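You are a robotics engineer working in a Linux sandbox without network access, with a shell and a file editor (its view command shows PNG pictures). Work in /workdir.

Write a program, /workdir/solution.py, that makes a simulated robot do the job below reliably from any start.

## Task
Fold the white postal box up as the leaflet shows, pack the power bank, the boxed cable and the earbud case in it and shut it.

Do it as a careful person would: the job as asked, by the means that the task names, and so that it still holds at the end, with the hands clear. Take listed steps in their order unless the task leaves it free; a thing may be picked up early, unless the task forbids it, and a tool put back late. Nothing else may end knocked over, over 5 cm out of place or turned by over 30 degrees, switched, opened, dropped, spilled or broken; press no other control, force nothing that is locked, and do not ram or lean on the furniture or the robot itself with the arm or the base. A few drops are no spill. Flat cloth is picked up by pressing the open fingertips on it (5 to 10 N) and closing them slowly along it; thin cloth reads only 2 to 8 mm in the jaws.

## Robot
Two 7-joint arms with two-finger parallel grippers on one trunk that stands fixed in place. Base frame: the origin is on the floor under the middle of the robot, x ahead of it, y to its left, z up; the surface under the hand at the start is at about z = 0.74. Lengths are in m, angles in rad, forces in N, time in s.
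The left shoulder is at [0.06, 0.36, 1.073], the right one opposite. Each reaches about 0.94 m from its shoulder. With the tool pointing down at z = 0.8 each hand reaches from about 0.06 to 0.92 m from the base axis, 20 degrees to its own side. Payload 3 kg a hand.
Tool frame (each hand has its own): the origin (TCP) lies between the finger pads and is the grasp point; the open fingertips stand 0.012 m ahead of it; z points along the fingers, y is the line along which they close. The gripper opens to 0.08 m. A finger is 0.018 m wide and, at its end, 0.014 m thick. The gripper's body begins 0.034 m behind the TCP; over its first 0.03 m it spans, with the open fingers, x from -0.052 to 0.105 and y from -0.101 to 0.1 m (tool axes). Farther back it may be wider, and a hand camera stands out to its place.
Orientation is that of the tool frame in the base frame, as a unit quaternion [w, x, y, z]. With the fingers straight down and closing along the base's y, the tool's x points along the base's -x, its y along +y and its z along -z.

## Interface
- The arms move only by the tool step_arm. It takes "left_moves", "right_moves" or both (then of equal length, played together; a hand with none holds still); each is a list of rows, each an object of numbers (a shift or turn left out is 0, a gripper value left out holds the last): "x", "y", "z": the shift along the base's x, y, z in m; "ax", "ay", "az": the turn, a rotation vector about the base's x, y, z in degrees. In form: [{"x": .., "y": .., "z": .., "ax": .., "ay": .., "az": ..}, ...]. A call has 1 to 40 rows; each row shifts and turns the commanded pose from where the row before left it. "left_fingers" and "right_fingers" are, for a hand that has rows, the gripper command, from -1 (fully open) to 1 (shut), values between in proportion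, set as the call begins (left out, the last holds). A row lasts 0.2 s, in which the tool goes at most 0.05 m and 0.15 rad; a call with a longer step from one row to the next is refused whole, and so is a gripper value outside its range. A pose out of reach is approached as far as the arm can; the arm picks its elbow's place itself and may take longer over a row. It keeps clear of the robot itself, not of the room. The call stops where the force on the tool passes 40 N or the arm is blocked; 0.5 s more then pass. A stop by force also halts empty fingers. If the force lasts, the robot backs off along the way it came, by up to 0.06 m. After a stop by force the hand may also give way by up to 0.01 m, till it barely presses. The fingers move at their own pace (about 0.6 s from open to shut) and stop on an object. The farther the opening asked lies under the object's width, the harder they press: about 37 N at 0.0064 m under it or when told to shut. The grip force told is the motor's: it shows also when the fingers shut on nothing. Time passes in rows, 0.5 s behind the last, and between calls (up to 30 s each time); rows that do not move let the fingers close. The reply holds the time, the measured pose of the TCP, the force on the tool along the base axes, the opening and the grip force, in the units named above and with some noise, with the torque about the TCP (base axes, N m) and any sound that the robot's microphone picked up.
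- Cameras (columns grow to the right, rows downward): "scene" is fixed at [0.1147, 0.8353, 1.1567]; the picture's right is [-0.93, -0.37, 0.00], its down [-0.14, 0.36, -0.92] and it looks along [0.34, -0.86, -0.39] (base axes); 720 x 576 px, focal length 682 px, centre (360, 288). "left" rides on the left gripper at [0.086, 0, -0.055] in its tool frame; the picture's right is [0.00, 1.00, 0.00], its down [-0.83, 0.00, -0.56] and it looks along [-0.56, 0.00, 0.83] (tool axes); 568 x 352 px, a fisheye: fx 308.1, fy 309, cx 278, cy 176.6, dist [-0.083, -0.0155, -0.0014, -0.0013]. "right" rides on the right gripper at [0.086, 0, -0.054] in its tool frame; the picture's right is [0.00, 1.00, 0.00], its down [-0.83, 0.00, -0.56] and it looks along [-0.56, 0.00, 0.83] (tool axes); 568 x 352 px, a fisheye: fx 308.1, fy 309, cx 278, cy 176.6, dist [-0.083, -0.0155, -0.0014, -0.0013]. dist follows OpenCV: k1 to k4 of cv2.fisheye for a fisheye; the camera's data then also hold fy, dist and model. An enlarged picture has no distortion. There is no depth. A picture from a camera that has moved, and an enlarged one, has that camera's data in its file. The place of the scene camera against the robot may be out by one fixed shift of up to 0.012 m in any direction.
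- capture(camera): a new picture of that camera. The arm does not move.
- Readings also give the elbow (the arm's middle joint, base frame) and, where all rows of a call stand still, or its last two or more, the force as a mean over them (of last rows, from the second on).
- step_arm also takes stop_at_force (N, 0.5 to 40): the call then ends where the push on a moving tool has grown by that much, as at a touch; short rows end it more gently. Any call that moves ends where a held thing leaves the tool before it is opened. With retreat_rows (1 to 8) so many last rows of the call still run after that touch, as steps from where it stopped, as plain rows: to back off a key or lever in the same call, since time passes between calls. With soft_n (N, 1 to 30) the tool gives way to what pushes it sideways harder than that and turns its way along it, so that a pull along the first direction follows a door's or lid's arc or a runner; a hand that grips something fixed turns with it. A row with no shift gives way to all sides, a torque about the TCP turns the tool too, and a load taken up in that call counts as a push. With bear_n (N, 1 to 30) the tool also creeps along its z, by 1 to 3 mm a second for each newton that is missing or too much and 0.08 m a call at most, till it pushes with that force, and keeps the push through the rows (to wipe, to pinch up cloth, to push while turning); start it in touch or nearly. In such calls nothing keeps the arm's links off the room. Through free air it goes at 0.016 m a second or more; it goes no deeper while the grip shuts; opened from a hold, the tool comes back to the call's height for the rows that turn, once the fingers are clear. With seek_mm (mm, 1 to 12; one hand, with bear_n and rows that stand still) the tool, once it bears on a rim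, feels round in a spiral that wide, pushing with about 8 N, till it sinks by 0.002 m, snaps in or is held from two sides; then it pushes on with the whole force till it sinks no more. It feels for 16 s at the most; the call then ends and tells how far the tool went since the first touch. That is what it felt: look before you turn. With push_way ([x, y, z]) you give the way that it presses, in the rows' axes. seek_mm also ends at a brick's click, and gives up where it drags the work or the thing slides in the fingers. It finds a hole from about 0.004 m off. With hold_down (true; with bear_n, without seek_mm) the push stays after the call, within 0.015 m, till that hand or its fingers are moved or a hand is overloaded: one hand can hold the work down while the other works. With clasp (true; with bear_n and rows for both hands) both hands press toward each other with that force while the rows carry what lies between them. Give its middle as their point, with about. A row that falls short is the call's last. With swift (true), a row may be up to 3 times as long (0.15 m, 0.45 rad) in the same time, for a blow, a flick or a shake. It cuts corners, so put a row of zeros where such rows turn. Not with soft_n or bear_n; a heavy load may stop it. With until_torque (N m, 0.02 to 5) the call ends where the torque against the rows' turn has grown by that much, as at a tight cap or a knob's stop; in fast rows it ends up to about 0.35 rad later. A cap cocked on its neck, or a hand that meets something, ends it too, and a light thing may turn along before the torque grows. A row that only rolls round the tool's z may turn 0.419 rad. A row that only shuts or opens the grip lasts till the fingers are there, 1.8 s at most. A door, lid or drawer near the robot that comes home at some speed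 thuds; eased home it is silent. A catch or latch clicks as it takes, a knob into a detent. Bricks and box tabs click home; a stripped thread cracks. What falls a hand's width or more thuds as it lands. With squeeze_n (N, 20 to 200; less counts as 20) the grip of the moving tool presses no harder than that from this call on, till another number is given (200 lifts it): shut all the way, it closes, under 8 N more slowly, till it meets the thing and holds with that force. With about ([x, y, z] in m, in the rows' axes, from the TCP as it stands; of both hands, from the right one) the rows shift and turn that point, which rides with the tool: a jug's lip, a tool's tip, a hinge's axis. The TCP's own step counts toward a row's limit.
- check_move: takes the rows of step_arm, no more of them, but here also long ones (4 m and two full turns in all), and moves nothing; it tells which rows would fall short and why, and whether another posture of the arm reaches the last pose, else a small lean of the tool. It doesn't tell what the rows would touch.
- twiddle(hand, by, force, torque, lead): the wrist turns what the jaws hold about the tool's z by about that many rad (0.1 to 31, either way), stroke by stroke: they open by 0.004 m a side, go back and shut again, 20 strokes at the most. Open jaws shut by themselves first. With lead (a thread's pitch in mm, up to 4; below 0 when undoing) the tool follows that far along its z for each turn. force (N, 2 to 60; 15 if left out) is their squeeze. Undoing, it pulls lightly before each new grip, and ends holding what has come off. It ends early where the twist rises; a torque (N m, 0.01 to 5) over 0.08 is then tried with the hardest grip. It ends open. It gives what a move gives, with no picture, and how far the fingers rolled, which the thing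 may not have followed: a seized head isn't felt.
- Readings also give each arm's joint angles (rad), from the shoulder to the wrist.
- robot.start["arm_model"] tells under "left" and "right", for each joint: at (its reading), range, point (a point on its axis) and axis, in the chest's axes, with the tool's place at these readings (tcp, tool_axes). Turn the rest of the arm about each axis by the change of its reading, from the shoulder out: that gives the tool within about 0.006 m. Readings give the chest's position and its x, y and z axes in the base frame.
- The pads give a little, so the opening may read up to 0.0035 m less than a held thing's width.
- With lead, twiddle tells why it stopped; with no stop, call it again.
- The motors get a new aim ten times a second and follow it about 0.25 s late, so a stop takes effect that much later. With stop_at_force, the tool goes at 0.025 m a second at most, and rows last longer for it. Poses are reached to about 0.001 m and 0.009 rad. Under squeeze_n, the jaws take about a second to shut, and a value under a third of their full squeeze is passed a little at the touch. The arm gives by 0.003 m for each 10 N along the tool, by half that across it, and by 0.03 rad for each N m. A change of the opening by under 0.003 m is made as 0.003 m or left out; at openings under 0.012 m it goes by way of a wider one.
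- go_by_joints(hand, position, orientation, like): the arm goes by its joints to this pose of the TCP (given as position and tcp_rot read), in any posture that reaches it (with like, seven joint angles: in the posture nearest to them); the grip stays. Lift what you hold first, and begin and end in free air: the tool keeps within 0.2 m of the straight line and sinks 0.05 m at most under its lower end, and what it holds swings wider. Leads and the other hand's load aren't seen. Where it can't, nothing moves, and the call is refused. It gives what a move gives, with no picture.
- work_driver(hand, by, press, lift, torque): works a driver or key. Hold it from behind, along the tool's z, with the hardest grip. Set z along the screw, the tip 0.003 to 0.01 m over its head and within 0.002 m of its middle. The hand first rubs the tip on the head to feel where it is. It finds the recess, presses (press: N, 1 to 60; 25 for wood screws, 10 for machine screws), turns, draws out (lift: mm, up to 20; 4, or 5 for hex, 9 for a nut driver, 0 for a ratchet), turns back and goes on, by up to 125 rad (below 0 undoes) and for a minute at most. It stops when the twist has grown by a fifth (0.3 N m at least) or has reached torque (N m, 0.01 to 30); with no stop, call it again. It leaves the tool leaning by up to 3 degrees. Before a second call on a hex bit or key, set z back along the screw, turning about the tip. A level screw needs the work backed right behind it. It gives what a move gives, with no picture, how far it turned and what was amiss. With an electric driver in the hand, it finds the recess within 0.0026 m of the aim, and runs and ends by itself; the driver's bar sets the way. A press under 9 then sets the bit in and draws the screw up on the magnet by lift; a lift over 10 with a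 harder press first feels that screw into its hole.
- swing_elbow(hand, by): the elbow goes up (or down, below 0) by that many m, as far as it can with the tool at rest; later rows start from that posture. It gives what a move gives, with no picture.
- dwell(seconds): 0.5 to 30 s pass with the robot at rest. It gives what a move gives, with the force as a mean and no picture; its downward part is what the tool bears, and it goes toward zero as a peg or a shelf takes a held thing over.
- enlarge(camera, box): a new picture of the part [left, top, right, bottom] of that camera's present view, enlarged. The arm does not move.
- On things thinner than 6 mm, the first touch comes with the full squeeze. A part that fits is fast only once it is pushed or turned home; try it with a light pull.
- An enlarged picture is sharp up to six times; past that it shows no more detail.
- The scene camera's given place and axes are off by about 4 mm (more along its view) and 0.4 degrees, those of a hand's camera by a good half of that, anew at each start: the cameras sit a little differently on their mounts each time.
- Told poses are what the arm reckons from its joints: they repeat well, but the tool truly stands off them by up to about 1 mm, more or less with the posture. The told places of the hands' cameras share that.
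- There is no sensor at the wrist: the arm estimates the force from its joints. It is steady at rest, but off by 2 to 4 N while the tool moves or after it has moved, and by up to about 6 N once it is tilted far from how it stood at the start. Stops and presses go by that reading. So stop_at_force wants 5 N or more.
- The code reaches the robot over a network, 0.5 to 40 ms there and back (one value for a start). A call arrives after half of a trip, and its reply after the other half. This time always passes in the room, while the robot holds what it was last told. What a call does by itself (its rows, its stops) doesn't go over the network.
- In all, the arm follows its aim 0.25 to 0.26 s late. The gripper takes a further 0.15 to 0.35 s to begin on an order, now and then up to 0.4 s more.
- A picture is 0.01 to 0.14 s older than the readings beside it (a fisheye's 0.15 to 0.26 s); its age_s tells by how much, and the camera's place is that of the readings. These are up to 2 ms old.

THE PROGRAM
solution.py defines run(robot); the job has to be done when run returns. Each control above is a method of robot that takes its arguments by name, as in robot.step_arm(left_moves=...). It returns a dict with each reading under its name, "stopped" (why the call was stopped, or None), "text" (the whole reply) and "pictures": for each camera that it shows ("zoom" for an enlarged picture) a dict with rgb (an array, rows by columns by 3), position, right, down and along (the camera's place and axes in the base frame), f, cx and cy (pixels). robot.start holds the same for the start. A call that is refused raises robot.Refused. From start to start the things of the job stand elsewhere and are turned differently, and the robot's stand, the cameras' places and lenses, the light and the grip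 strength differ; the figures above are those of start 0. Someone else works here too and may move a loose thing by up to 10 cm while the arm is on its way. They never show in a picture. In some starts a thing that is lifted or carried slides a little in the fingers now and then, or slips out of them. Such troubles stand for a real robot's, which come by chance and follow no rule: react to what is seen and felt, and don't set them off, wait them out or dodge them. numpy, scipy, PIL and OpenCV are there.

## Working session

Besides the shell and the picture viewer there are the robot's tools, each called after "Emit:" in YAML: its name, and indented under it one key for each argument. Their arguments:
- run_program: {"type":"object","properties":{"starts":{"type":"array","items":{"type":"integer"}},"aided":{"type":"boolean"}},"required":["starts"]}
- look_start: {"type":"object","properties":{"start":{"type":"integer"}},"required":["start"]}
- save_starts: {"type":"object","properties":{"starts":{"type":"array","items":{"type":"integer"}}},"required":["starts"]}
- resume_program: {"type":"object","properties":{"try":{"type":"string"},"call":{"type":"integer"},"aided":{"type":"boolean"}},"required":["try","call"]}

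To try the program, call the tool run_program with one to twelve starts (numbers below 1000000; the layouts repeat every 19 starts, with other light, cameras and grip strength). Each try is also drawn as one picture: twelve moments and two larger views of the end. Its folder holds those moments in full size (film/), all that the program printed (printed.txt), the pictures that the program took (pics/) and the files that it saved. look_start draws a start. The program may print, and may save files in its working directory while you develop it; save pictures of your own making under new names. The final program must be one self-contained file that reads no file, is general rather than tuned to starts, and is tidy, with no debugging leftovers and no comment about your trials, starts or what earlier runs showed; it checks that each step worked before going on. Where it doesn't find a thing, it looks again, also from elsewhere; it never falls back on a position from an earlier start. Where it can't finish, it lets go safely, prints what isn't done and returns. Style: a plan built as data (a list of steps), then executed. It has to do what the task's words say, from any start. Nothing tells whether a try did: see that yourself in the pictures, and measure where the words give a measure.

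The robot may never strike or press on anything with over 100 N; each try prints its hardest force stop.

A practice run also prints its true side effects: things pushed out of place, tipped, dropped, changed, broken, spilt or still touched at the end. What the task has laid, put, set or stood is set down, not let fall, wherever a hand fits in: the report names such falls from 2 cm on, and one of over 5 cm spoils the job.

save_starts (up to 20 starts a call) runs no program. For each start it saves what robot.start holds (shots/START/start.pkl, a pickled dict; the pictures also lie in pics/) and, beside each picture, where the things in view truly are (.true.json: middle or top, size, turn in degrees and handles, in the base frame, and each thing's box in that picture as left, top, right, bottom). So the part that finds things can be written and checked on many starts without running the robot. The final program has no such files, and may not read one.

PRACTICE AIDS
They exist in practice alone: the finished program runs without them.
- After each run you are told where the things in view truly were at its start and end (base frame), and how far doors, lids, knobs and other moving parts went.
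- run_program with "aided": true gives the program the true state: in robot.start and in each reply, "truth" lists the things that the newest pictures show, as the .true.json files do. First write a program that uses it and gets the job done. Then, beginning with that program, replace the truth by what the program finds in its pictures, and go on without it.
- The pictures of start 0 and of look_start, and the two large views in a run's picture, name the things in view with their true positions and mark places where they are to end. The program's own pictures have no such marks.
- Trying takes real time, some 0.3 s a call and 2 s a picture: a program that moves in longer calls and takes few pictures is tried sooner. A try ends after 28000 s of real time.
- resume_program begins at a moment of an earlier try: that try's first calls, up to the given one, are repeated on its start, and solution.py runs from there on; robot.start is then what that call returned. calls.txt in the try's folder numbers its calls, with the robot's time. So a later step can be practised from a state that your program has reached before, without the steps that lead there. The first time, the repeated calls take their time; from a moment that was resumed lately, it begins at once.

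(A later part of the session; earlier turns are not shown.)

```bash
cd /workdir && cat dev/fold.py
```

```text
# ---------------------------------------------------------------- the job

FINGER = 14                     # a fingertip's thickness
SAFE = 80                       # the fingertips travel at this height
FRONT = (45, 6.9, 43.5)         # front wall, wall top and inner wall
LOCKED = {"front wall": 89.5, "wall top": 82, "inner wall": 97,
          **{word + name: 90 for word in SIDES.values() for name in ("side", "front ear")}}
ANY_ANGLE = (0, 124)
BERTHS = {                      # where each item's middle is to lie, and how far behind that it is gripped
    "earbud case": (0, -27, 0), "power bank": (-49, 3, 18), "boxed cable": (49, 3, 18),
}
ROOM = Frame(0, 0, 0)
OWN_SIDE = dict(zip(HANDS, (1, -1)))
OTHER = dict(zip(HANDS, HANDS[::-1]))


def chain(lengths, angles):
    """The end of a row of panels folded by `angles`: how far out, how high, and its slope."""
    slopes = np.cumsum(angles)
    return np.dot(lengths, cos(slopes)), np.dot(lengths, sin(slopes)), slopes[-1]


def patch(polygons, margin=0):
    """The cells of GRID within `margin` mm of these polygons."""
    free = np.ones(GRID.shape[:2], np.uint8)
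    for polygon in polygons:
        cv2.fillPoly(free, [cells(polygon)], 0)
    return cv2.distanceTransform(free, cv2.DIST_L2, 5) * CELL * 1000 <= margin


def rectangle(frame, left, right, front, back):
    return frame.world([(left, front, 0), (right, front, 0), (right, back, 0), (left, back, 0)])


def footprint(state, margin):
    return patch([rim for rim, _ in folded(state).values()], margin)


def require(condition, complaint):
    if not condition:
        raise Failed(complaint)


class Flap:
    """A flap's place, and how the outer finger's pad meets its edge."""

    def __init__(self, box, hinge, out, yaw, aside, width=80):
        self.box, self.hinge, self.out = box, np.array(hinge), np.array(out)
        self.yaw, self.aside, self.width = yaw, aside, width
        self.outward = box.axes @ [*out, 0]

    def pose(self, along, up, tilt=1.5):
        """The tool's pose with the pad's corner that far out from the hinge and that high."""
        camera = -np.array([cos(self.yaw), sin(self.yaw)])
        part = self.width / 2 * self.out + 8.5 * np.sign(self.aside) * camera
        return self.box.pose((*(self.hinge + along * self.out), up), self.yaw, self.aside * camera + tilt * self.out, part)

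    def corner(self, pose):
        """How far out and how high the pad's corner is with the tool at `pose`."""
        place, rot = self.pose(0, 0)
        point = self.box.local(pose[0] + pose[1] @ rot.T @ (self.box.world((*self.hinge, 0)) - place))
        return (point[:2] - self.hinge) @ self.out, point[2]


class Job:
    def __init__(self, robot):
        self.robot, self.arms = robot, Arms(robot)
        self.state = dict.fromkeys([*PLACE, *PANELS, *MOUNTS["left"], *MOUNTS["right"]], 0.0)
        self.unsure = {}            # panels moved since the last look, and the angles that they may stand at
        self.items = {}             # where each item was last seen
        self.holds = {}             # where each hand holds the box down
        self.load = None            # the hand that carries an item, the item, and where it was taken
        self.table = self.within = self.target = None
        self.attempt = 0

    @property
    def box(self):
        return placed(self.state)

    # ------------------------------------------------------------ getting about

    def go(self, hand, poses, **options):
        self.holds.pop(hand, None)
        self.arms.move({hand: poses}, **options)

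    def insist(self, hand, pose, **options):
        """Goes on to the pose although the card, slipping between the fingers, ends the move early."""
        for _ in range(20):
            with suppress(Slipped):
                return self.go(hand, [pose], **options)
        raise Failed("the hand doesn't get on")

    def raised(self, pose, height):
        return np.array([*pose[0][:2], max(pose[0][2], TABLE_Z + (height + TIP) / 1000)]), pose[1]

    def rise(self, hand, height=SAFE, **options):
        pose = self.raised(self.arms.aim[hand], height)
        if pose[0][2] > self.arms.aim[hand][0][2] + 0.002:
            self.insist(hand, pose, **options)

    def in_lane(self, pose, y):
        """The same pose at travelling height in the lane at y, off the other hand."""
        x, _, z = self.box.local(pose[0])
        return self.raised((self.box.world((x, y, z)), pose[1]), SAFE)

    def leave(self, hand, lane):
        self.rise(hand)
        self.go(hand, [self.in_lane(self.arms.aim[hand], lane)])

    def park(self, hand, y, yaw):
        """Takes the hand aside and gives its arm a fresh posture there, with the elbow out."""
        pose = placed({**self.target, "x": max(self.target["x"], 0.46)}).pose((0, y, max(170, self.height("floor") + 45)), yaw)
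        self.rise(hand)
        self.go(hand, [(pose[0], self.arms.aim[hand][1])], jaws={hand: 80})
        self.arms.by_joints(hand, pose, ELBOW_OUT, -abs(yaw))

    def freshen(self):
        for hand in HANDS:
            self.rise(hand, pace=15)
        self.park(self.box.lid_hand, 330, -90)
        self.park(self.box.front_hand, -125, 90)

    def press(self, hand, spot, yaw, lean, force, width=80):
        """Brings the fingertips down on the flat card, till they press straight down with that force."""
        def at(height):
            return self.box.pose((*spot, height), yaw, lean)

        self.rise(hand)
        self.go(hand, [at(SAFE)], jaws={hand: width})
        self.go(hand, [at(14)], pace=25)
        free = self.arms.force(hand) * [1, 1, 0]
        self.go(hand, [at(2 * HALF - 0.2 * force)], pace=4, rest=1)
        for _ in range(3):
            lack = [0, 0, force] - (self.arms.force(hand) - free)
            if np.abs(lack).max() < 3:
                break
            place, rot = self.arms.aim[hand]
            self.go(hand, [(place - lack * [0.0003, 0.0003, 0.00025], rot)], pace=3, rest=1)

    def hold(self, hand, spot, yaw, lean, force, width=80):
        """One hand holds the box down there, and the other looks where the box lies then."""
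        if self.holds.get(hand) != (spot, yaw, lean):
            self.stand_back(OTHER[hand])
            self.press(hand, spot, yaw, lean, force, width)
            self.look(OTHER[hand])
            off = self.arms.pose(hand)[0] - self.box.pose((*spot, 0), yaw, lean)[0]
            require(np.linalg.norm(off[:2]) < 0.008, "the box has moved")
            self.holds[hand] = spot, yaw, lean

    def let_go(self):
        """Sets down what is carried, and takes the hands off the box."""
        if self.load:
            hand, name, home = self.load
            if self.in_jaws(hand, name):
                with suppress(Failed):
                    self.put(hand, name, home, 56)
            self.load = None
        for hand in HANDS:
            self.arms.aim[hand] = self.arms.pose(hand)
            if self.arms.opening(hand) > 3:
                self.insist(hand, self.arms.aim[hand], jaws={hand: min(self.arms.opening(hand) + 7, 80)}, squeeze_n=200)
            self.rise(hand, pace=15)

    # ------------------------------------------------------------ looking

    def picture(self, hand):
        own, other, jaw = self.arms.pose(hand), self.arms.pose(OTHER[hand]), self.arms.opening(hand) / 2
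        hidden = [block(other, (-36, 36), (-104, 104), (-125, -32)), block(other, (-55, 55), (-55, 55), (-300, -50))]
        hidden += [block(own, (-11, 11), (max(jaw - 2, 30) * side, 66 * side), (-30, 13)) for side in SIDES]
        return Picture(hand, self.robot.capture(camera=hand)["pictures"][hand], self.state, hidden)

    def stand_back(self, hand):
        """Takes the hand to where it sees the box from its own end and is out of the other's way."""
        if hand == self.box.front_hand:
            view = self.box.pose((0, -125, 170), 90)
        elif self.state["lid flap"] < 45 or self.state["back wall"] > 20:
            view = self.box.pose((0, 330, 170), -90)
        else:
            view = self.box.pose((0, 220, 190), -90, (0, -15))
        place, rot = self.arms.aim[hand]
        if np.linalg.norm(place - view[0]) > 0.01 or np.abs(rot - view[1]).max() > 0.05:
            self.go(hand, [self.raised((place, rot), SAFE), (view[0], rot), view], jaws={hand: 80}, rest=1)

    def believe(self, guess, pictures):
        """Measures where the box lies and how the panels stand that were moved, if the pictures bear that out."""
        hidden = self.holds and "front wall" in self.unsure     # too little else shows beside the holding hand
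        state = measured(guess, pictures, self.unsure, {} if hidden else PLACE)
        on_edge, on_card, on_table = sum(picture.agreement(state) for picture in pictures) / len(pictures)
        require(on_edge > 50 and on_table < 0.08 * on_card, "the box doesn't lie as expected")
        self.state, self.unsure = state, {}

    def views(self, *hands):
        for hand in hands:
            self.stand_back(hand)
        return list(map(self.picture, hands))

    def look(self, *hands):
        self.believe(self.state, self.views(*hands))

    def find_box_again(self, pictures):
        self.believe(find_box(self.state, pictures, self.state["yaw"] + steps(-45, 45, 3)), pictures)

    def height(self, name):
        """How high the panel and what hangs on it reach over the flat card."""
        faces = folded(self.state)
        top = max(faces[panel][0][:, 2].max() for panel in hanging_on(name) if "ear" not in panel.split())
        return 1000 * (top - TABLE_Z) - HALF

    def overview(self):
        """Pictures of the whole table from high above; each attempt takes them from elsewhere."""
        pictures, y = [], 200 + 50 * (self.attempt % 3)
        self.holds.clear()
        self.arms.move({hand: [self.raised(self.arms.aim[hand], 350)] for hand in HANDS}, jaws=dict.fromkeys(HANDS, 80))
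        for x, lean in ((470, 0), (410, 22)):
            self.arms.move({hand: [ROOM.pose((x, y * side, 390), 0, (lean, 0))] for hand, side in OWN_SIDE.items()}, rest=1)
            pictures += map(self.picture, HANDS)
        return pictures

    def find_items(self, pictures):
        """Notes where the pictures show the items, and returns the names of those that they don't."""
        lost = []
        for name in ITEMS:
            places = [place for picture in pictures for place in [find_item(self.state, picture, name, self.within)] if place]
            if places:
                self.items[name] = min(places, key=lambda place: place.doubt)
            else:
                lost.append(name)
        return lost

    def survey(self):
        """Finds the blank, the table's free top and the items, and learns from the blank how the cameras sit."""
        pictures = self.overview()
        for hand, side in OWN_SIDE.items():
            self.arms.by_joints(hand, ROOM.pose((450, 200 * side, 230), -90 * side), ELBOW_OUT, -90)
        self.arms.wait(0.5)
        close_ups = list(map(self.picture, HANDS))
        state = fitted(find_box(self.state, pictures, range(-178, 180, 3)), pictures, PLACE)
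        mounts = {key: 2.5 if i < 3 else 0.3 for hand in HANDS for i, key in enumerate(MOUNTS[hand])}
        self.believe(fitted(state, pictures + close_ups, {**PLACE, **mounts}, (6, 3, 2)), pictures + close_ups)

        bare = np.any([picture.from_above(self.state, "table", 0) for picture in pictures], 0) | footprint(self.state, 10)
        top = cv2.morphologyEx(np.uint8(binary_fill_holes(bare)), cv2.MORPH_OPEN, np.ones((100, 100)))
        require(top.any(), "the table isn't found")
        self.table = top > 0
        self.within = cv2.fillConvexPoly(np.zeros_like(top), cv2.convexHull(cv2.findNonZero(top)), 1) > 0
        lost = self.find_items(pictures + close_ups)
        require(not lost, "not found: " + ", ".join(lost))

    def take_stock(self):
        """After a mishap: lets go, finds the box and the items anew, and puts the box back where it is worked."""
        self.let_go()
        if not self.target:
            return
        self.freshen()
        pictures = self.overview()
        self.find_items(pictures)
        self.find_box_again(pictures)
        self.freshen()
        self.look(*HANDS)
        if self.state["back wall"] < 20 and self.astray() > 30:
            self.clear_the_way()
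            self.drag()

    # ------------------------------------------------------------ making room

    def outline_of(self, name):
        (length, width), item = ITEMS[name], self.items[name]
        return rectangle(Frame(*item.middle, item.angle), -length / 2, length / 2, -width / 2, width / 2)

    def on_the_way(self, share):
        """The state with the box dragged that share of the way to its target."""
        spin = (self.target["yaw"] - self.state["yaw"] + 180) % 360 - 180
        return {**self.state, "yaw": self.state["yaw"] + share * spin,
                **{key: self.state[key] + share * (self.target[key] - self.state[key]) for key in "xy"}}

    def astray(self):
        """How far the box's ends lie off their target; along the box it matters half as much."""
        ends = np.array([(0, -175, 0), (0, 300, 0)])
        return np.abs((placed(self.target).local(self.box.world(ends)) - ends) * (1, 0.5, 0)).max()

    def make_room(self):
        """Picks a place for the blank with room for the hands all round, and clears it."""
        def cost(target):
            cramped = patch([rectangle(placed(target), -168, 202, -195, 320)]) & ~self.table
            return abs(target["x"] - 0.5) + CELL * cramped.sum() / 20

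        mirror = self.box.mirror
        self.target = min(({"x": x, "y": -0.06 * mirror, "yaw": 90 - 90 * mirror} for x in np.arange(0.35, 0.72, 0.005)), key=cost)
        self.clear_the_way()

    def clear_the_way(self):
        """Sets aside the items that lie where the box is dragged and worked."""
        target = placed(self.target)
        needed = patch([rectangle(target, -195, 195, -250, 375), rectangle(target, -90, 90, -315, 0)])
        for share in steps(0, 1, 0.2):
            needed |= footprint(self.on_the_way(share), 20)
        for name in sorted(ITEMS, key=lambda name: -abs(self.items[name].middle[1])):
            if (patch([self.outline_of(name)]) & needed).any() and not self.in_box(name):
                taken = needed | ~self.table | patch([self.outline_of(other) for other in ITEMS if other != name], 15)
                room = cv2.distanceTransform(np.uint8(~taken), cv2.DIST_L2, 5) * CELL * 1000
                spots = GRID[(room > ITEMS[name][0] / 2 + 20) & (GRID[..., 0] > 0.38) & (GRID[..., 0] < 0.74)]
                require(len(spots), "there is no room for the %s" % name)
                spot = spots[np.linalg.norm(spots - self.items[name].middle, axis=1).argmin()]
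                hand = self.approach(name)
                self.pick(hand, name)
                self.put(hand, name, ROOM.pose((*1000 * spot, 0), 0), 30)
                self.withdraw(hand)
< truncated lines 310-485 >
...      self.go(hand, [flap.pose(length + 8, 20), flap.pose(length + 6, 3)], pace=15)
        self.go(hand, [behind(a) for a in steps(18, last, 7)], pace=7)
        if dwell:
            self.arms.wait(min(dwell * (1 + self.attempt), 30))
        self.go(hand, [behind(a) for a in steps(last, last / 2 - 12, 12)[1:]], pace=15)

    def check_angle(self, hand, name, least):
        self.look(hand)
        require(self.state[name] >= least, "the %s stands at only %.0f degrees" % (name, self.state[name]))

    def check_height(self, hand, name, least):
        self.look(hand)
        require(self.height(name) >= least, "the %s is lifted by only %.0f mm" % (name, self.height(name)))

    # ------------------------------------------------------------ the folds

    def lift_side(self, side):
        hand, name = self.box.front_hand, SIDES[side] + "side"
        if self.height(name) >= 8:
            return
        self.hold(self.box.lid_hand, (0, 28), -90, (0, 20), 30)
        flap = Flap(self.box, (101.6 * side, -32), (side, 0), 90, 22)
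        self.unsure[name] = ANY_ANGLE
        self.go(hand, [self.in_lane(flap.pose(51, SAFE), -120)])
        self.lift_flap(hand, flap, [chain([45], [a]) for a in steps(0, 60, 5)], 16)
        self.leave(hand, -120)
        self.check_height(hand, name, 8)

    def fold_side(self, side):
        hand, name = self.box.front_hand, SIDES[side] + "side"
        self.lift_side(side)
        self.hold(self.box.lid_hand, (0, 45), -90, (0, 4), 28)
        flap = Flap(self.box, (101.6 * side, -52), (side, 0), 90, 20)
        self.unsure.update({name: ANY_ANGLE, **{SIDES[side] + ear: (-38, 4) for ear in ("front ear", "back ear")}})
        self.go(hand, [self.in_lane(flap.pose(53, SAFE), -110)])
        self.push_flap(hand, flap, 45, 161, 15)
        self.leave(hand, -110)
        self.check_angle(hand, name, 82)

    def fold_ear(self, side, end):
        """end: -1 for a front ear, 1 for a back ear. The shut fingers lean away from the ear, so
        that they push it low down and don't tip the side that it hangs on."""
        hand, name = self.box.front_hand, SIDES[side] + ("front ear" if end < 0 else "back ear")

        def behind(a, gap=0, z=11):
            off = 8.7 * abs(cos(a)) + 13 * abs(sin(a)) + HALF + gap
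            inward, outward = 36 * sin(a) - off * cos(a), 36 * cos(a) + off * sin(a)
            lean = side * 6 * cos(a), end * 17 * max(sin(a), 0)
            return self.box.pose((side * (101.6 - inward), end * (73.1 + outward), z), 0, lean)

        if end < 0:
            self.hold(self.box.lid_hand, (0, 105), -90, (0, 4), 20)
        else:
            self.hold(self.box.lid_hand, (0, 250), -90, (0, 20), 22)
        self.unsure[name] = -60, 124
        self.go(hand, [self.in_lane(behind(-40, 4, 150), -150), behind(-40, 4, SAFE)], jaws={hand: 0})
        self.go(hand, [behind(-40, 4)], pace=25)
        self.go(hand, [behind(a) for a in steps(-40, 154, 10)], pace=9)
        self.arms.wait(6 * (1 + self.attempt))
        self.go(hand, [behind(a) for a in steps(154, 65, 15)[1:]], pace=15)
        self.check_angle(hand, name, 78)

    def lift_front(self):
        hand = self.box.front_hand
        if self.height("front wall") >= 10:
            return
        self.hold(self.box.lid_hand, (0, 45), -90, (0, 4), 30)
        flap = Flap(self.box, (18, -76.6), (0, -1), 0, 22, 60)
        self.unsure["inner wall"] = 0, 60
        self.lift_flap(hand, flap, [chain(FRONT, (0, a, min(a, 16))) for a in steps(0, 30, 3)], 18)
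        self.check_height(hand, "front wall", 10)

    def raise_front(self):
        hand = self.box.front_hand

        def behind(angles, inset, tilt):
            along, up, slope = chain(FRONT, angles)
            steep = max(slope, 90 - tilt)
            along += HALF * sin(slope) - inset * cos(slope) - 9 * cos(steep)
            up += HALF - HALF * cos(slope) - inset * sin(slope) - 9 * sin(steep)
            return flap.pose(along, max(up, FINGER * sin(tilt)), tilt)

        self.lift_front()
        self.hold(self.box.lid_hand, (0, 45), -90, (0, 4), 30)
        flap = Flap(self.box, (0, -76.6), (0, -1), 0, 0, 45)
        self.unsure.update({"front wall": (0, 70), "inner wall": (0, 44)})
        self.go(hand, [flap.pose(103, SAFE, 6)], jaws={hand: 45})
        self.go(hand, [flap.pose(103, 20, 6), flap.pose(101, 1, 6)], pace=12)
        self.go(hand, [behind((0, 6, 5), 5, 6), behind((1, 11, 9), 6, 6), behind((3, 16, 14), 5, 12), behind((9, 19, 16), 3, 22),
                       behind((20, 19, 16), 1, 32), *(behind((a, 18, 15), 0, 35) for a in steps(28, 68, 8))], pace=6, spin=5)
        self.arms.wait(4 * (1 + self.attempt))
        self.go(hand, [behind((a, 10, 5), -3, 35) for a in (60, 40, 20)], pace=15)
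        self.check_height(hand, "front wall", 45)

    def roll_front(self):
        """The inner finger pushes the front up and folds it over the ears while the outer one keeps it
        upright. The hand then slides down over the double wall and squeezes its tabs into their slots."""
        hand = self.box.front_hand

        def inner_tip(y, z, tilt, width):
            return self.box.pose((0, y, z), 0, (0, -tilt), (0, width / 2))

        def behind(angles, gap=0):
            along, up, slope = chain((*FRONT[:2], 14), angles)
            off = HALF + gap + FINGER * max(0, sin(slope + 35))
            return inner_tip(-76.6 - along - off * sin(slope), max(HALF + up - off * cos(slope), 37), 35, 42)

        def slide(*stations):
            for y, z, tilt, width in stations:
                self.insist(hand, inner_tip(y, z, tilt, width), pace=3, spin=3, jaws={hand: width})

        if self.state["wall top"]:
            return
        self.press(self.box.lid_hand, (0, 62), -90, (0, 4), 28)
        self.unsure.update({"front wall": (10, 80), "inner wall": (0, 120)})
        self.arms.sounds, start = "", behind((30, 8, 6), 14)
        self.go(hand, [self.in_lane(self.raised(start, 150), -200), self.in_lane(start, -200)], jaws={hand: 42})
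        self.go(hand, [start], pace=20)
        self.go(hand, [behind((a, 6, 24)) for a in steps(36, 88, 6)], pace=7)
        slide((-62, 62, 35, 42), (-56, 57, 35, 42), (-45, 54, 35, 42), (-60, 55, 35, 34), (-59, 44, 32, 31), (-54, 35, 26, 31))
        self.go(self.box.lid_hand, [self.box.pose((0, y, z), -90, (0, 4)) for y, z in ((62, 16), (100, 30), (190, SAFE))], pace=15)
        slide((-50, 22, 8, 29), (-49.5, 11, -10, 29))
        for width in (23, 17, 10):
            outer_tip = self.box.pose((0, -81, 15), 0, (0, 10), (0, -max(width, 13) / 2))
            self.insist(hand, outer_tip, pace=3, spin=3, jaws={hand: width})
        for z, lean in ((14, 2), (3, 2), (-4, 2), (-9, 2), (-9, -2), (14, -2), (14, 5), (-9, 5), (-9, 0)):
            if "click" not in self.arms.sounds:
                self.insist(hand, self.box.pose((0, -73.2 - 0.7 * lean, z), 0, (5, lean)), pace=2, spin=3)
        self.arms.grip(hand, 60)
        require("click" in self.arms.sounds, "the tabs haven't clicked home")
        self.state, self.unsure = {**self.state, **LOCKED}, {}
        self.look(hand)

    def lift_wing(self, side):
        hand, name = self.box.lid_hand, SIDES[side] + "wing"
        if self.height(name) >= 7:
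            return
        self.hold(self.box.front_hand, (0, 178), 90, (0, -20), 30, 70)
        flap = Flap(self.box, (97 * side, 226), (side, 0), -90, 22)
        self.unsure[name] = ANY_ANGLE
        self.go(hand, [self.in_lane(flap.pose(43, SAFE), 290)])
        self.lift_flap(hand, flap, [chain([37], [a]) for a in steps(0, 60, 5)], 16)
        self.leave(hand, 290)
        self.check_height(hand, name, 7)

    def fold_wing(self, side):
        hand, name = self.box.lid_hand, SIDES[side] + "wing"
        self.lift_wing(side)
        self.hold(self.box.front_hand, (0, 178), 90, (0, -20), 30, 70)
        flap = Flap(self.box, (97 * side, 228), (side, 0), -90, 22)
        self.unsure[name] = ANY_ANGLE
        self.go(hand, [self.in_lane(flap.pose(45, SAFE), 290)])
        self.push_flap(hand, flap, 37, 160, 10)
        self.leave(hand, 290)
        self.check_angle(hand, name, 86)

    def lift_lid_flap(self):
        hand = self.box.lid_hand
        if self.height("lid flap") >= 7:
            return
        self.hold(self.box.front_hand, (-12, 170), 0, (-20, 0), 30, 70)
        flap = Flap(self.box, (20, 264.6), (0, 1), -180, 22, 60)
        self.unsure["lid flap"] = 0, 50
        self.go(hand, [self.in_lane(flap.pose(43, 150), 340)])
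        self.lift_flap(hand, flap, [chain([37], [a]) for a in steps(0, 60, 5)], 18)
        self.leave(hand, 340)
        self.check_height(hand, "lid flap", 7)

    def fold_lid_flap(self):
        """The flap is left well short of upright: springing out against the wall, it will keep the lid shut."""
        hand = self.box.lid_hand
        self.lift_lid_flap()
        self.hold(self.box.front_hand, (-12, 170), 0, (-20, 0), 30, 70)
        flap = Flap(self.box, (22, 264.6), (0, 1), -180, 22, 60)
        self.unsure["lid flap"] = ANY_ANGLE
        self.go(hand, [self.in_lane(flap.pose(45, 150), 340)])
        self.push_flap(hand, flap, 37, min(138 + 8 * self.attempt, 160), 0)
        self.leave(hand, 340)
        self.stand_back(self.box.front_hand)
        self.state["lid flap"] = 65
        self.check_angle(hand, "lid flap", 57)

    # ------------------------------------------------------------ shutting

    def shut(self):
        if self.state["back wall"] + self.state["lid"] < 170:
            self.freshen()
            self.look(self.box.front_hand)
            self.steady_front()
            self.park(self.box.lid_hand, 330, -180)
            self.unsure.update({"back wall": (0, 94), "lid": (0, 98)})
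            self.swing_lid()
            self.tuck_flap()
            self.rise(self.box.lid_hand, 230, pace=10)
            self.state["lid flap"] = 86
            self.look(self.box.front_hand)
        require(self.state["back wall"] + self.state["lid"] >= 170, "the lid doesn't stay shut")
        self.freshen()

    def steady_front(self):
        """The front hand bears on the front wall's top, leaning well back to let the lid's flap pass."""
        hand = self.box.front_hand
        self.go(hand, [self.box.pose((0, -78, z), 90, (0, -41)) for z in (SAFE, 56)], jaws={hand: 80})
        self.go(hand, [self.box.pose((0, -76.5, 40), 90, (0, -41))], pace=3)
        self.look(self.box.lid_hand)

    def swing_lid(self):
        """The outer finger swings the lid over till the wings are in, then slides back behind the back wall,
        which leaves the lid under the inner finger."""
        hand, flap = self.box.lid_hand, Flap(self.box, (0, 76.6), (0, 1), -180, 0)
        wall, lid = self.state["back wall"], self.state["lid"]

        def behind(wall, lid, inset, tilt, bite=0):
            along, up, slope = chain((45, 143), (wall, lid))
            steep = max(slope, 90 - tilt)
            return flap.pose(along - inset * cos(steep) + (HALF - bite) * sin(steep),
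                             HALF + up - inset * sin(steep) - HALF * cos(steep), tilt)

        if wall < 20:
            self.go(hand, [flap.pose(218, SAFE), flap.pose(218, 12)], jaws={hand: 80})
            self.go(hand, [flap.pose(212, 2.5), flap.pose(186, 2.5)], pace=4)
            path = [behind(a, a, a / 2, 2 + a, 3) for a in steps(2, 8, 2)]
            path += [behind(a, a, 0.8 * a - 1, 1.5 * a, 3) for a in steps(10, 20, 2)]
        else:
            self.go(hand, [self.raised(behind(wall, lid, 17, 40, -25), 230)], jaws={hand: 80})
            path = [behind(wall, lid, 17, 40, -25)]
        path += [behind(a, 23, 17, 33) for a in steps(24, 90, 6) if a + 23 > wall + lid]
        path += [behind(90, a, 17, a + 2) for a in steps(32, 44, 6) if a == 44 or a + 90 > wall + lid]
        path += [behind(90, 45, 80, 47, -2), behind(90, 45, 143, 47, -2)]
        self.go(hand, [*path, flap.pose(11, 48, 47), flap.pose(10, 39, 48), flap.pose(1.4, 39, 48)], pace=8, spin=4)

    def tuck_flap(self):
        """The sides of the front hand's fingers lead the flap's edge in over the front wall, and the lid is pressed home."""
        hand, other = self.box.front_hand, self.box.lid_hand
        brace = Flap(self.box, (0, 76.6), (0, 1), -180, 0)

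        def edge(y, z):
            return self.box.pose((0, y, z), 90, (0, -22), (0, 8.5))

        self.go(hand, [self.box.pose((0, y, 56), 90, (0, -41)) for y in (-84, -125)], pace=10)
        self.go(other, [brace.pose(1.4, 35, 28)], pace=4, spin=3)
        self.go(hand, [edge(-108, 66)], pace=10)
        self.go(hand, [edge(-88, 65), edge(-76, 59), edge(-61, 56)], pace=3)
        self.arms.move({hand: [edge(-62, 56), edge(-66, 56)], other: [brace.pose(1.4, 33, 18)]}, pace=1.5, spin=2)
        self.go(hand, [edge(-90, 60), edge(-130, 90)], pace=10)
        self.go(other, [brace.pose(1.4, 31, 9)], pace=2, spin=2)
        self.arms.wait(min(10 * (1 + self.attempt), 30))


# ---------------------------------------------------------------- the plan

PLAN = [
    ("find the things", Job.survey),
    ("make room for the blank", Job.make_room),
    ("lay the blank square", Job.square_up),
    ("lift the far side", Job.lift_side, 1),
    ("lift the near side", Job.lift_side, -1),
    ("fold the far side up", Job.fold_side, 1),
    ("fold the near side up", Job.fold_side, -1),
    ("fold the far front ear in", Job.fold_ear, 1, -1),
    ("fold the near front ear in", Job.fold_ear, -1, -1),
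    ("lift the front", Job.lift_front),
    ("raise the front wall", Job.raise_front),
    ("roll the inner wall in", Job.roll_front),
    ("fold the far back ear in", Job.fold_ear, 1, 1),
    ("fold the near back ear in", Job.fold_ear, -1, 1),
    ("change hands", Job.freshen),
    ("lift the far wing", Job.lift_wing, 1),
    ("fold the far wing up", Job.fold_wing, 1),
    ("lift the near wing", Job.lift_wing, -1),
    ("fold the near wing up", Job.fold_wing, -1),
    ("turn the hands", Job.freshen),
    ("lift the lid's flap", Job.lift_lid_flap),
    ("fold the lid's flap up", Job.fold_lid_flap),
    *(("pack the " + name, Job.pack, name) for name in ITEMS),
    ("shut the lid", Job.shut),
]
TRIES = 5


def carry_out(job, move, arguments):
    """Does one step; after a mishap it takes stock and tries again. Tells whether the step worked."""
    for job.attempt in range(TRIES):
        try:
            if job.attempt:
                job.take_stock()
            move(job, *arguments)
            return True
        except (Failed, job.robot.Refused) as trouble:
            print("  %s" % trouble)
    return False


def run(robot):
    job = Job(robot)
    for number, (title, move, *arguments) in enumerate(PLAN):
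        print(title)
        if not carry_out(job, move, arguments):
            with suppress(Failed, robot.Refused):
                job.let_go()
            print("Not done: " + "; ".join(step[0] for step in PLAN[number:]))
            return
    print("The box is packed and shut.")
```

```bash
cd /workdir && sed -n 305,490p dev/fold.py
```

```text
                spot = spots[np.linalg.norm(spots - self.items[name].middle, axis=1).argmin()]
                hand = self.approach(name)
                self.pick(hand, name)
                self.put(hand, name, ROOM.pose((*1000 * spot, 0), 0), 30)
                self.withdraw(hand)

    def drag(self):
        """Drags the box to its target with fingertips pressed on it. Once walls stand in the way one hand has to do."""
        grips = {self.box.lid_hand: ((0, 205), -90, (0, 4))}
        if self.height("floor") < 30:
            grips[self.box.front_hand] = (0, -50), 90, (0, -4)
        ways = {}
        for hand, (spot, yaw, lean) in grips.items():
            self.press(hand, spot, yaw, lean, 14, 60)
            way = [placed(self.on_the_way(share)).pose((*spot, 0), yaw, lean) for share in steps(0, 1, min(8 / self.astray(), 0.5))]
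            ways[hand] = [(place + self.arms.aim[hand][0] - way[0][0], rot) for place, rot in way]
        self.arms.move(ways)
        self.arms.move({hand: [self.raised(self.arms.aim[hand], SAFE)] for hand in grips}, pace=20)
        self.state = self.on_the_way(1)
        self.freshen()
        self.find_box_again(self.views(*HANDS))

    def square_up(self):
        self.freshen()
        self.look(self.box.front_hand)
        for _ in range(4):
            if self.astray() > 7:
                self.drag()
        require(self.astray() < 12, "the blank doesn't follow the fingers")

    # ------------------------------------------------------------ handling the items

    def withdraw(self, hand):
        """Takes the hand up and to its own side, clear of the leaflet."""
        self.rise(hand, 170)
        place, rot = self.arms.aim[hand]
        self.go(hand, [(np.array([self.target["x"], 0.33 * OWN_SIDE[hand], place[2]]), rot)])

    def in_jaws(self, hand, name):
        return abs(self.arms.opening(hand) - ITEMS[name][1]) < 5

    def look_at(self, hand, name):
        seen = find_item(self.state, self.picture(hand), name, self.within)
        require(seen, "the %s isn't where it was expected" % name)
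        self.items[name] = seen

    def approach(self, name, offset=0):
        """Brings a hand over the item, `offset` mm from its middle toward what is to be its back end."""
        hand = HANDS[int(self.items[name].middle[1] < 0)]
        side, blocked = OWN_SIDE[hand], self.within & ~self.table
        toward_camera = offset if hand == self.box.lid_hand else -offset

        def over(height, yaw):
            item = self.items[name]
            yaw += (item.angle - yaw + 90) % 180 - 90
            return ROOM.pose((*(1000 * item.middle - toward_camera * np.array([cos(yaw), sin(yaw)])), height), yaw)

        def awkward(yaw):
            place, rot = over(0, yaw)
            return abs(yaw * side + 60) + (patch([[place, place + 0.1 * rot[:, 0]]], 30) & blocked).sum()

        self.withdraw(OTHER[hand])
        self.withdraw(hand)
        yaw = min((y for y in self.items[name].angle + np.array([-360, -180, 0, 180]) if -180 < y * side < 60), key=awkward)
        (x, _, _), (place, rot) = self.arms.aim[hand][0], over(170, yaw)
        self.arms.by_joints(hand, (self.arms.aim[hand][0], rot), ELBOW_UP, yaw * side)
        self.go(hand, [(np.array([x, *place[1:]]), rot), over(150, yaw)], jaws={hand: 80}, squeeze_n=200, rest=3)
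        self.look_at(hand, name)
        for _ in range(4):
            before = self.items[name].middle
            self.go(hand, [over(60, yaw)], rest=3)
            self.look_at(hand, name)
            if np.linalg.norm(self.items[name].middle - before) < 0.008:
                break
        self.go(hand, [over(60, yaw)], jaws={hand: ITEMS[name][1] + 22})
        return hand

    def pick(self, hand, name):
        """Takes the item under the hand across its width."""
        place, rot = self.arms.aim[hand]
        self.go(hand, [(place - [0, 0, 0.054], rot)], pace=5, stop_at_force=12)
        self.arms.grip(hand, 0, squeeze_n=20)
        self.arms.wait(0.5)
        require(self.in_jaws(hand, name), "the %s isn't in the jaws" % name)
        self.load = hand, name, (place - [0, 0, 0.06], rot)

    def put(self, hand, name, pose, clearance, offset=None):
        """Carries the item, `clearance` mm over the table, and sets it down with the fingertips over `pose`.
        `offset` tells where along it the item has to be held for that."""
        def over(height):
            return pose[0] + [0, 0, (6 + height) / 1000], pose[1]

        length, width = ITEMS[name]
        place, rot = self.raised(self.arms.aim[hand], 6 + clearance)
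        back = np.array([min(place[0], pose[0][0] + 0.06), *place[1:]])
        self.go(hand, [(place, rot), (back, rot), over(clearance)], pace=20, spin=7, rest=2)
        require(self.in_jaws(hand, name), "the %s has slipped out" % name)
        if offset is not None:
            expected = length / 2 - (offset if hand == self.box.lid_hand else -offset)
            reach = sticking_out(self.state, self.picture(hand), name, self.arms.pose(hand))
            require(abs(reach - expected) < 9, "the %s has slid by %.0f mm in the jaws" % (name, reach - expected))
        try:
            self.go(hand, [over(-2)], pace=5, stop_at_force=7)
        except Failed:
            require(self.arms.pose(hand)[0][2] < over(12)[0][2], "the %s doesn't reach the bottom" % name)
        self.load = None
        self.arms.grip(hand, width + 7, squeeze_n=200)
        self.rise(hand, pace=20)
        self.go(hand, [self.raised(self.arms.aim[hand], 130)], jaws={hand: 80}, rest=2)
        self.look_at(hand, name)

    def in_box(self, name):
        return (np.abs(self.box.local((*self.items[name].middle, 0))[:2]) < (100, 75)).all()

    def packed(self, name):
        (x, y, _), item = BERTHS[name], self.items[name]
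        off = self.box.local((*item.middle, 0))[:2] - (x, y)
        return abs(off[0]) < 9 and abs(off[1]) < 12 and abs(sin(item.angle - self.state["yaw"])) > cos(12)

    def pack(self, name):
        x, y, offset = BERTHS[name]
        self.look(self.box.front_hand)
        hand = self.approach(name, offset)
        if not self.packed(name):
            self.pick(hand, name)
            self.put(hand, name, self.box.pose((x, y + offset, 2 * HALF), 90 if hand == self.box.front_hand else -90), 56, offset)
        self.withdraw(hand)
        require(self.packed(name), "the %s isn't in its place" % name)

    # ------------------------------------------------------------ working a flap

    def meet_edge(self, hand, flap, length, push):
        """Feels for the table beside the flap's edge and slides the pad's corner lightly along it against that edge.
        Returns how far inside the edge the hand is then aimed, and the force that it felt in free air."""
        self.go(hand, [flap.pose(length + 5, 8)], pace=20)
        free = self.arms.force(hand)
        self.go(hand, [flap.pose(length + 4, -2)], pace=3)
        table = np.clip(flap.corner(self.arms.pose(hand))[1], -0.5, 1.5)
        inset, level = 1.5, table - 1
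        self.go(hand, [flap.pose(length + 4, level)])
        for round_ in range(12):
            self.go(hand, [flap.pose(length - inset, level)], pace=2)
            felt, hover = self.arms.force(hand) - free, flap.corner(self.arms.pose(hand))[1] - table
            lack = push - felt @ flap.outward
            if felt[2] > 8 + round_:
                level += 0.12 * felt[2]
            elif hover > 0.4 and lack > push / 2 and round_ < 4:
                level -= hover + 0.2
            elif lack > 2 and inset < 16:
                inset += min(0.4 * lack, 3.5)
            else:
                break
        return inset, free

    def lift_flap(self, hand, flap, edges, push):
        """Pushes the pad against the flap's edge and takes it along `edges` by friction, pushing harder as the crease
        stiffens. A stroke that slips off leaves the edge a little higher, which gives the next one a better hold."""
        length = edges[0][0]
        self.go(hand, [flap.pose(length + 6, SAFE)], jaws={hand: flap.width})
        for stroke in range(4):
            inset, free = self.meet_edge(hand, flap, length, push + 2 * stroke)
            give, path = 0.45 * push, []
            for along, up, slope in edges[1:]:
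                deep, lead = give + min(slope / 3, 5), min(slope / 4, 4)
                path.append(flap.pose(along - deep * cos(slope) - lead * sin(slope) + give - inset,
                                      up - deep * sin(slope) + lead * cos(slope) - 0.5))
            self.go(hand, path, pace=6)
            held = np.linalg.norm(self.arms.force(hand) - free) > 5.5
            self.go(hand, [flap.pose(length + 6, 0.7 * up)], pace=10)
            if held:
                break

    def push_flap(self, hand, flap, length, last, dwell):
        """Pushes a flap that stands a little open on to `last` degrees and lets it come back."""
        def behind(a):
            if a <= 90:
                return flap.pose((length - 3) * cos(a) + HALF * sin(a), max(2.0, HALF + length * sin(a) - 8 - 6 * cos(a)))
            return flap.pose((length - 8) * cos(a) + HALF * sin(a), HALF + (length - 8) * sin(a) - HALF * cos(a))

        self.go(hand, [flap.pose(length + 8, SAFE)], jaws={hand: flap.width})
        self.go(hand, [flap.pose(length + 8, 20), flap.pose(length + 6, 3)], pace=15)
        self.go(hand, [behind(a) for a in steps(18, last, 7)], pace=7)
        if dwell:
            self.arms.wait(min(dwell * (1 + self.attempt), 30))
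        self.go(hand, [behind(a) for a in steps(last, last / 2 - 12, 12)[1:]], pace=15)
```

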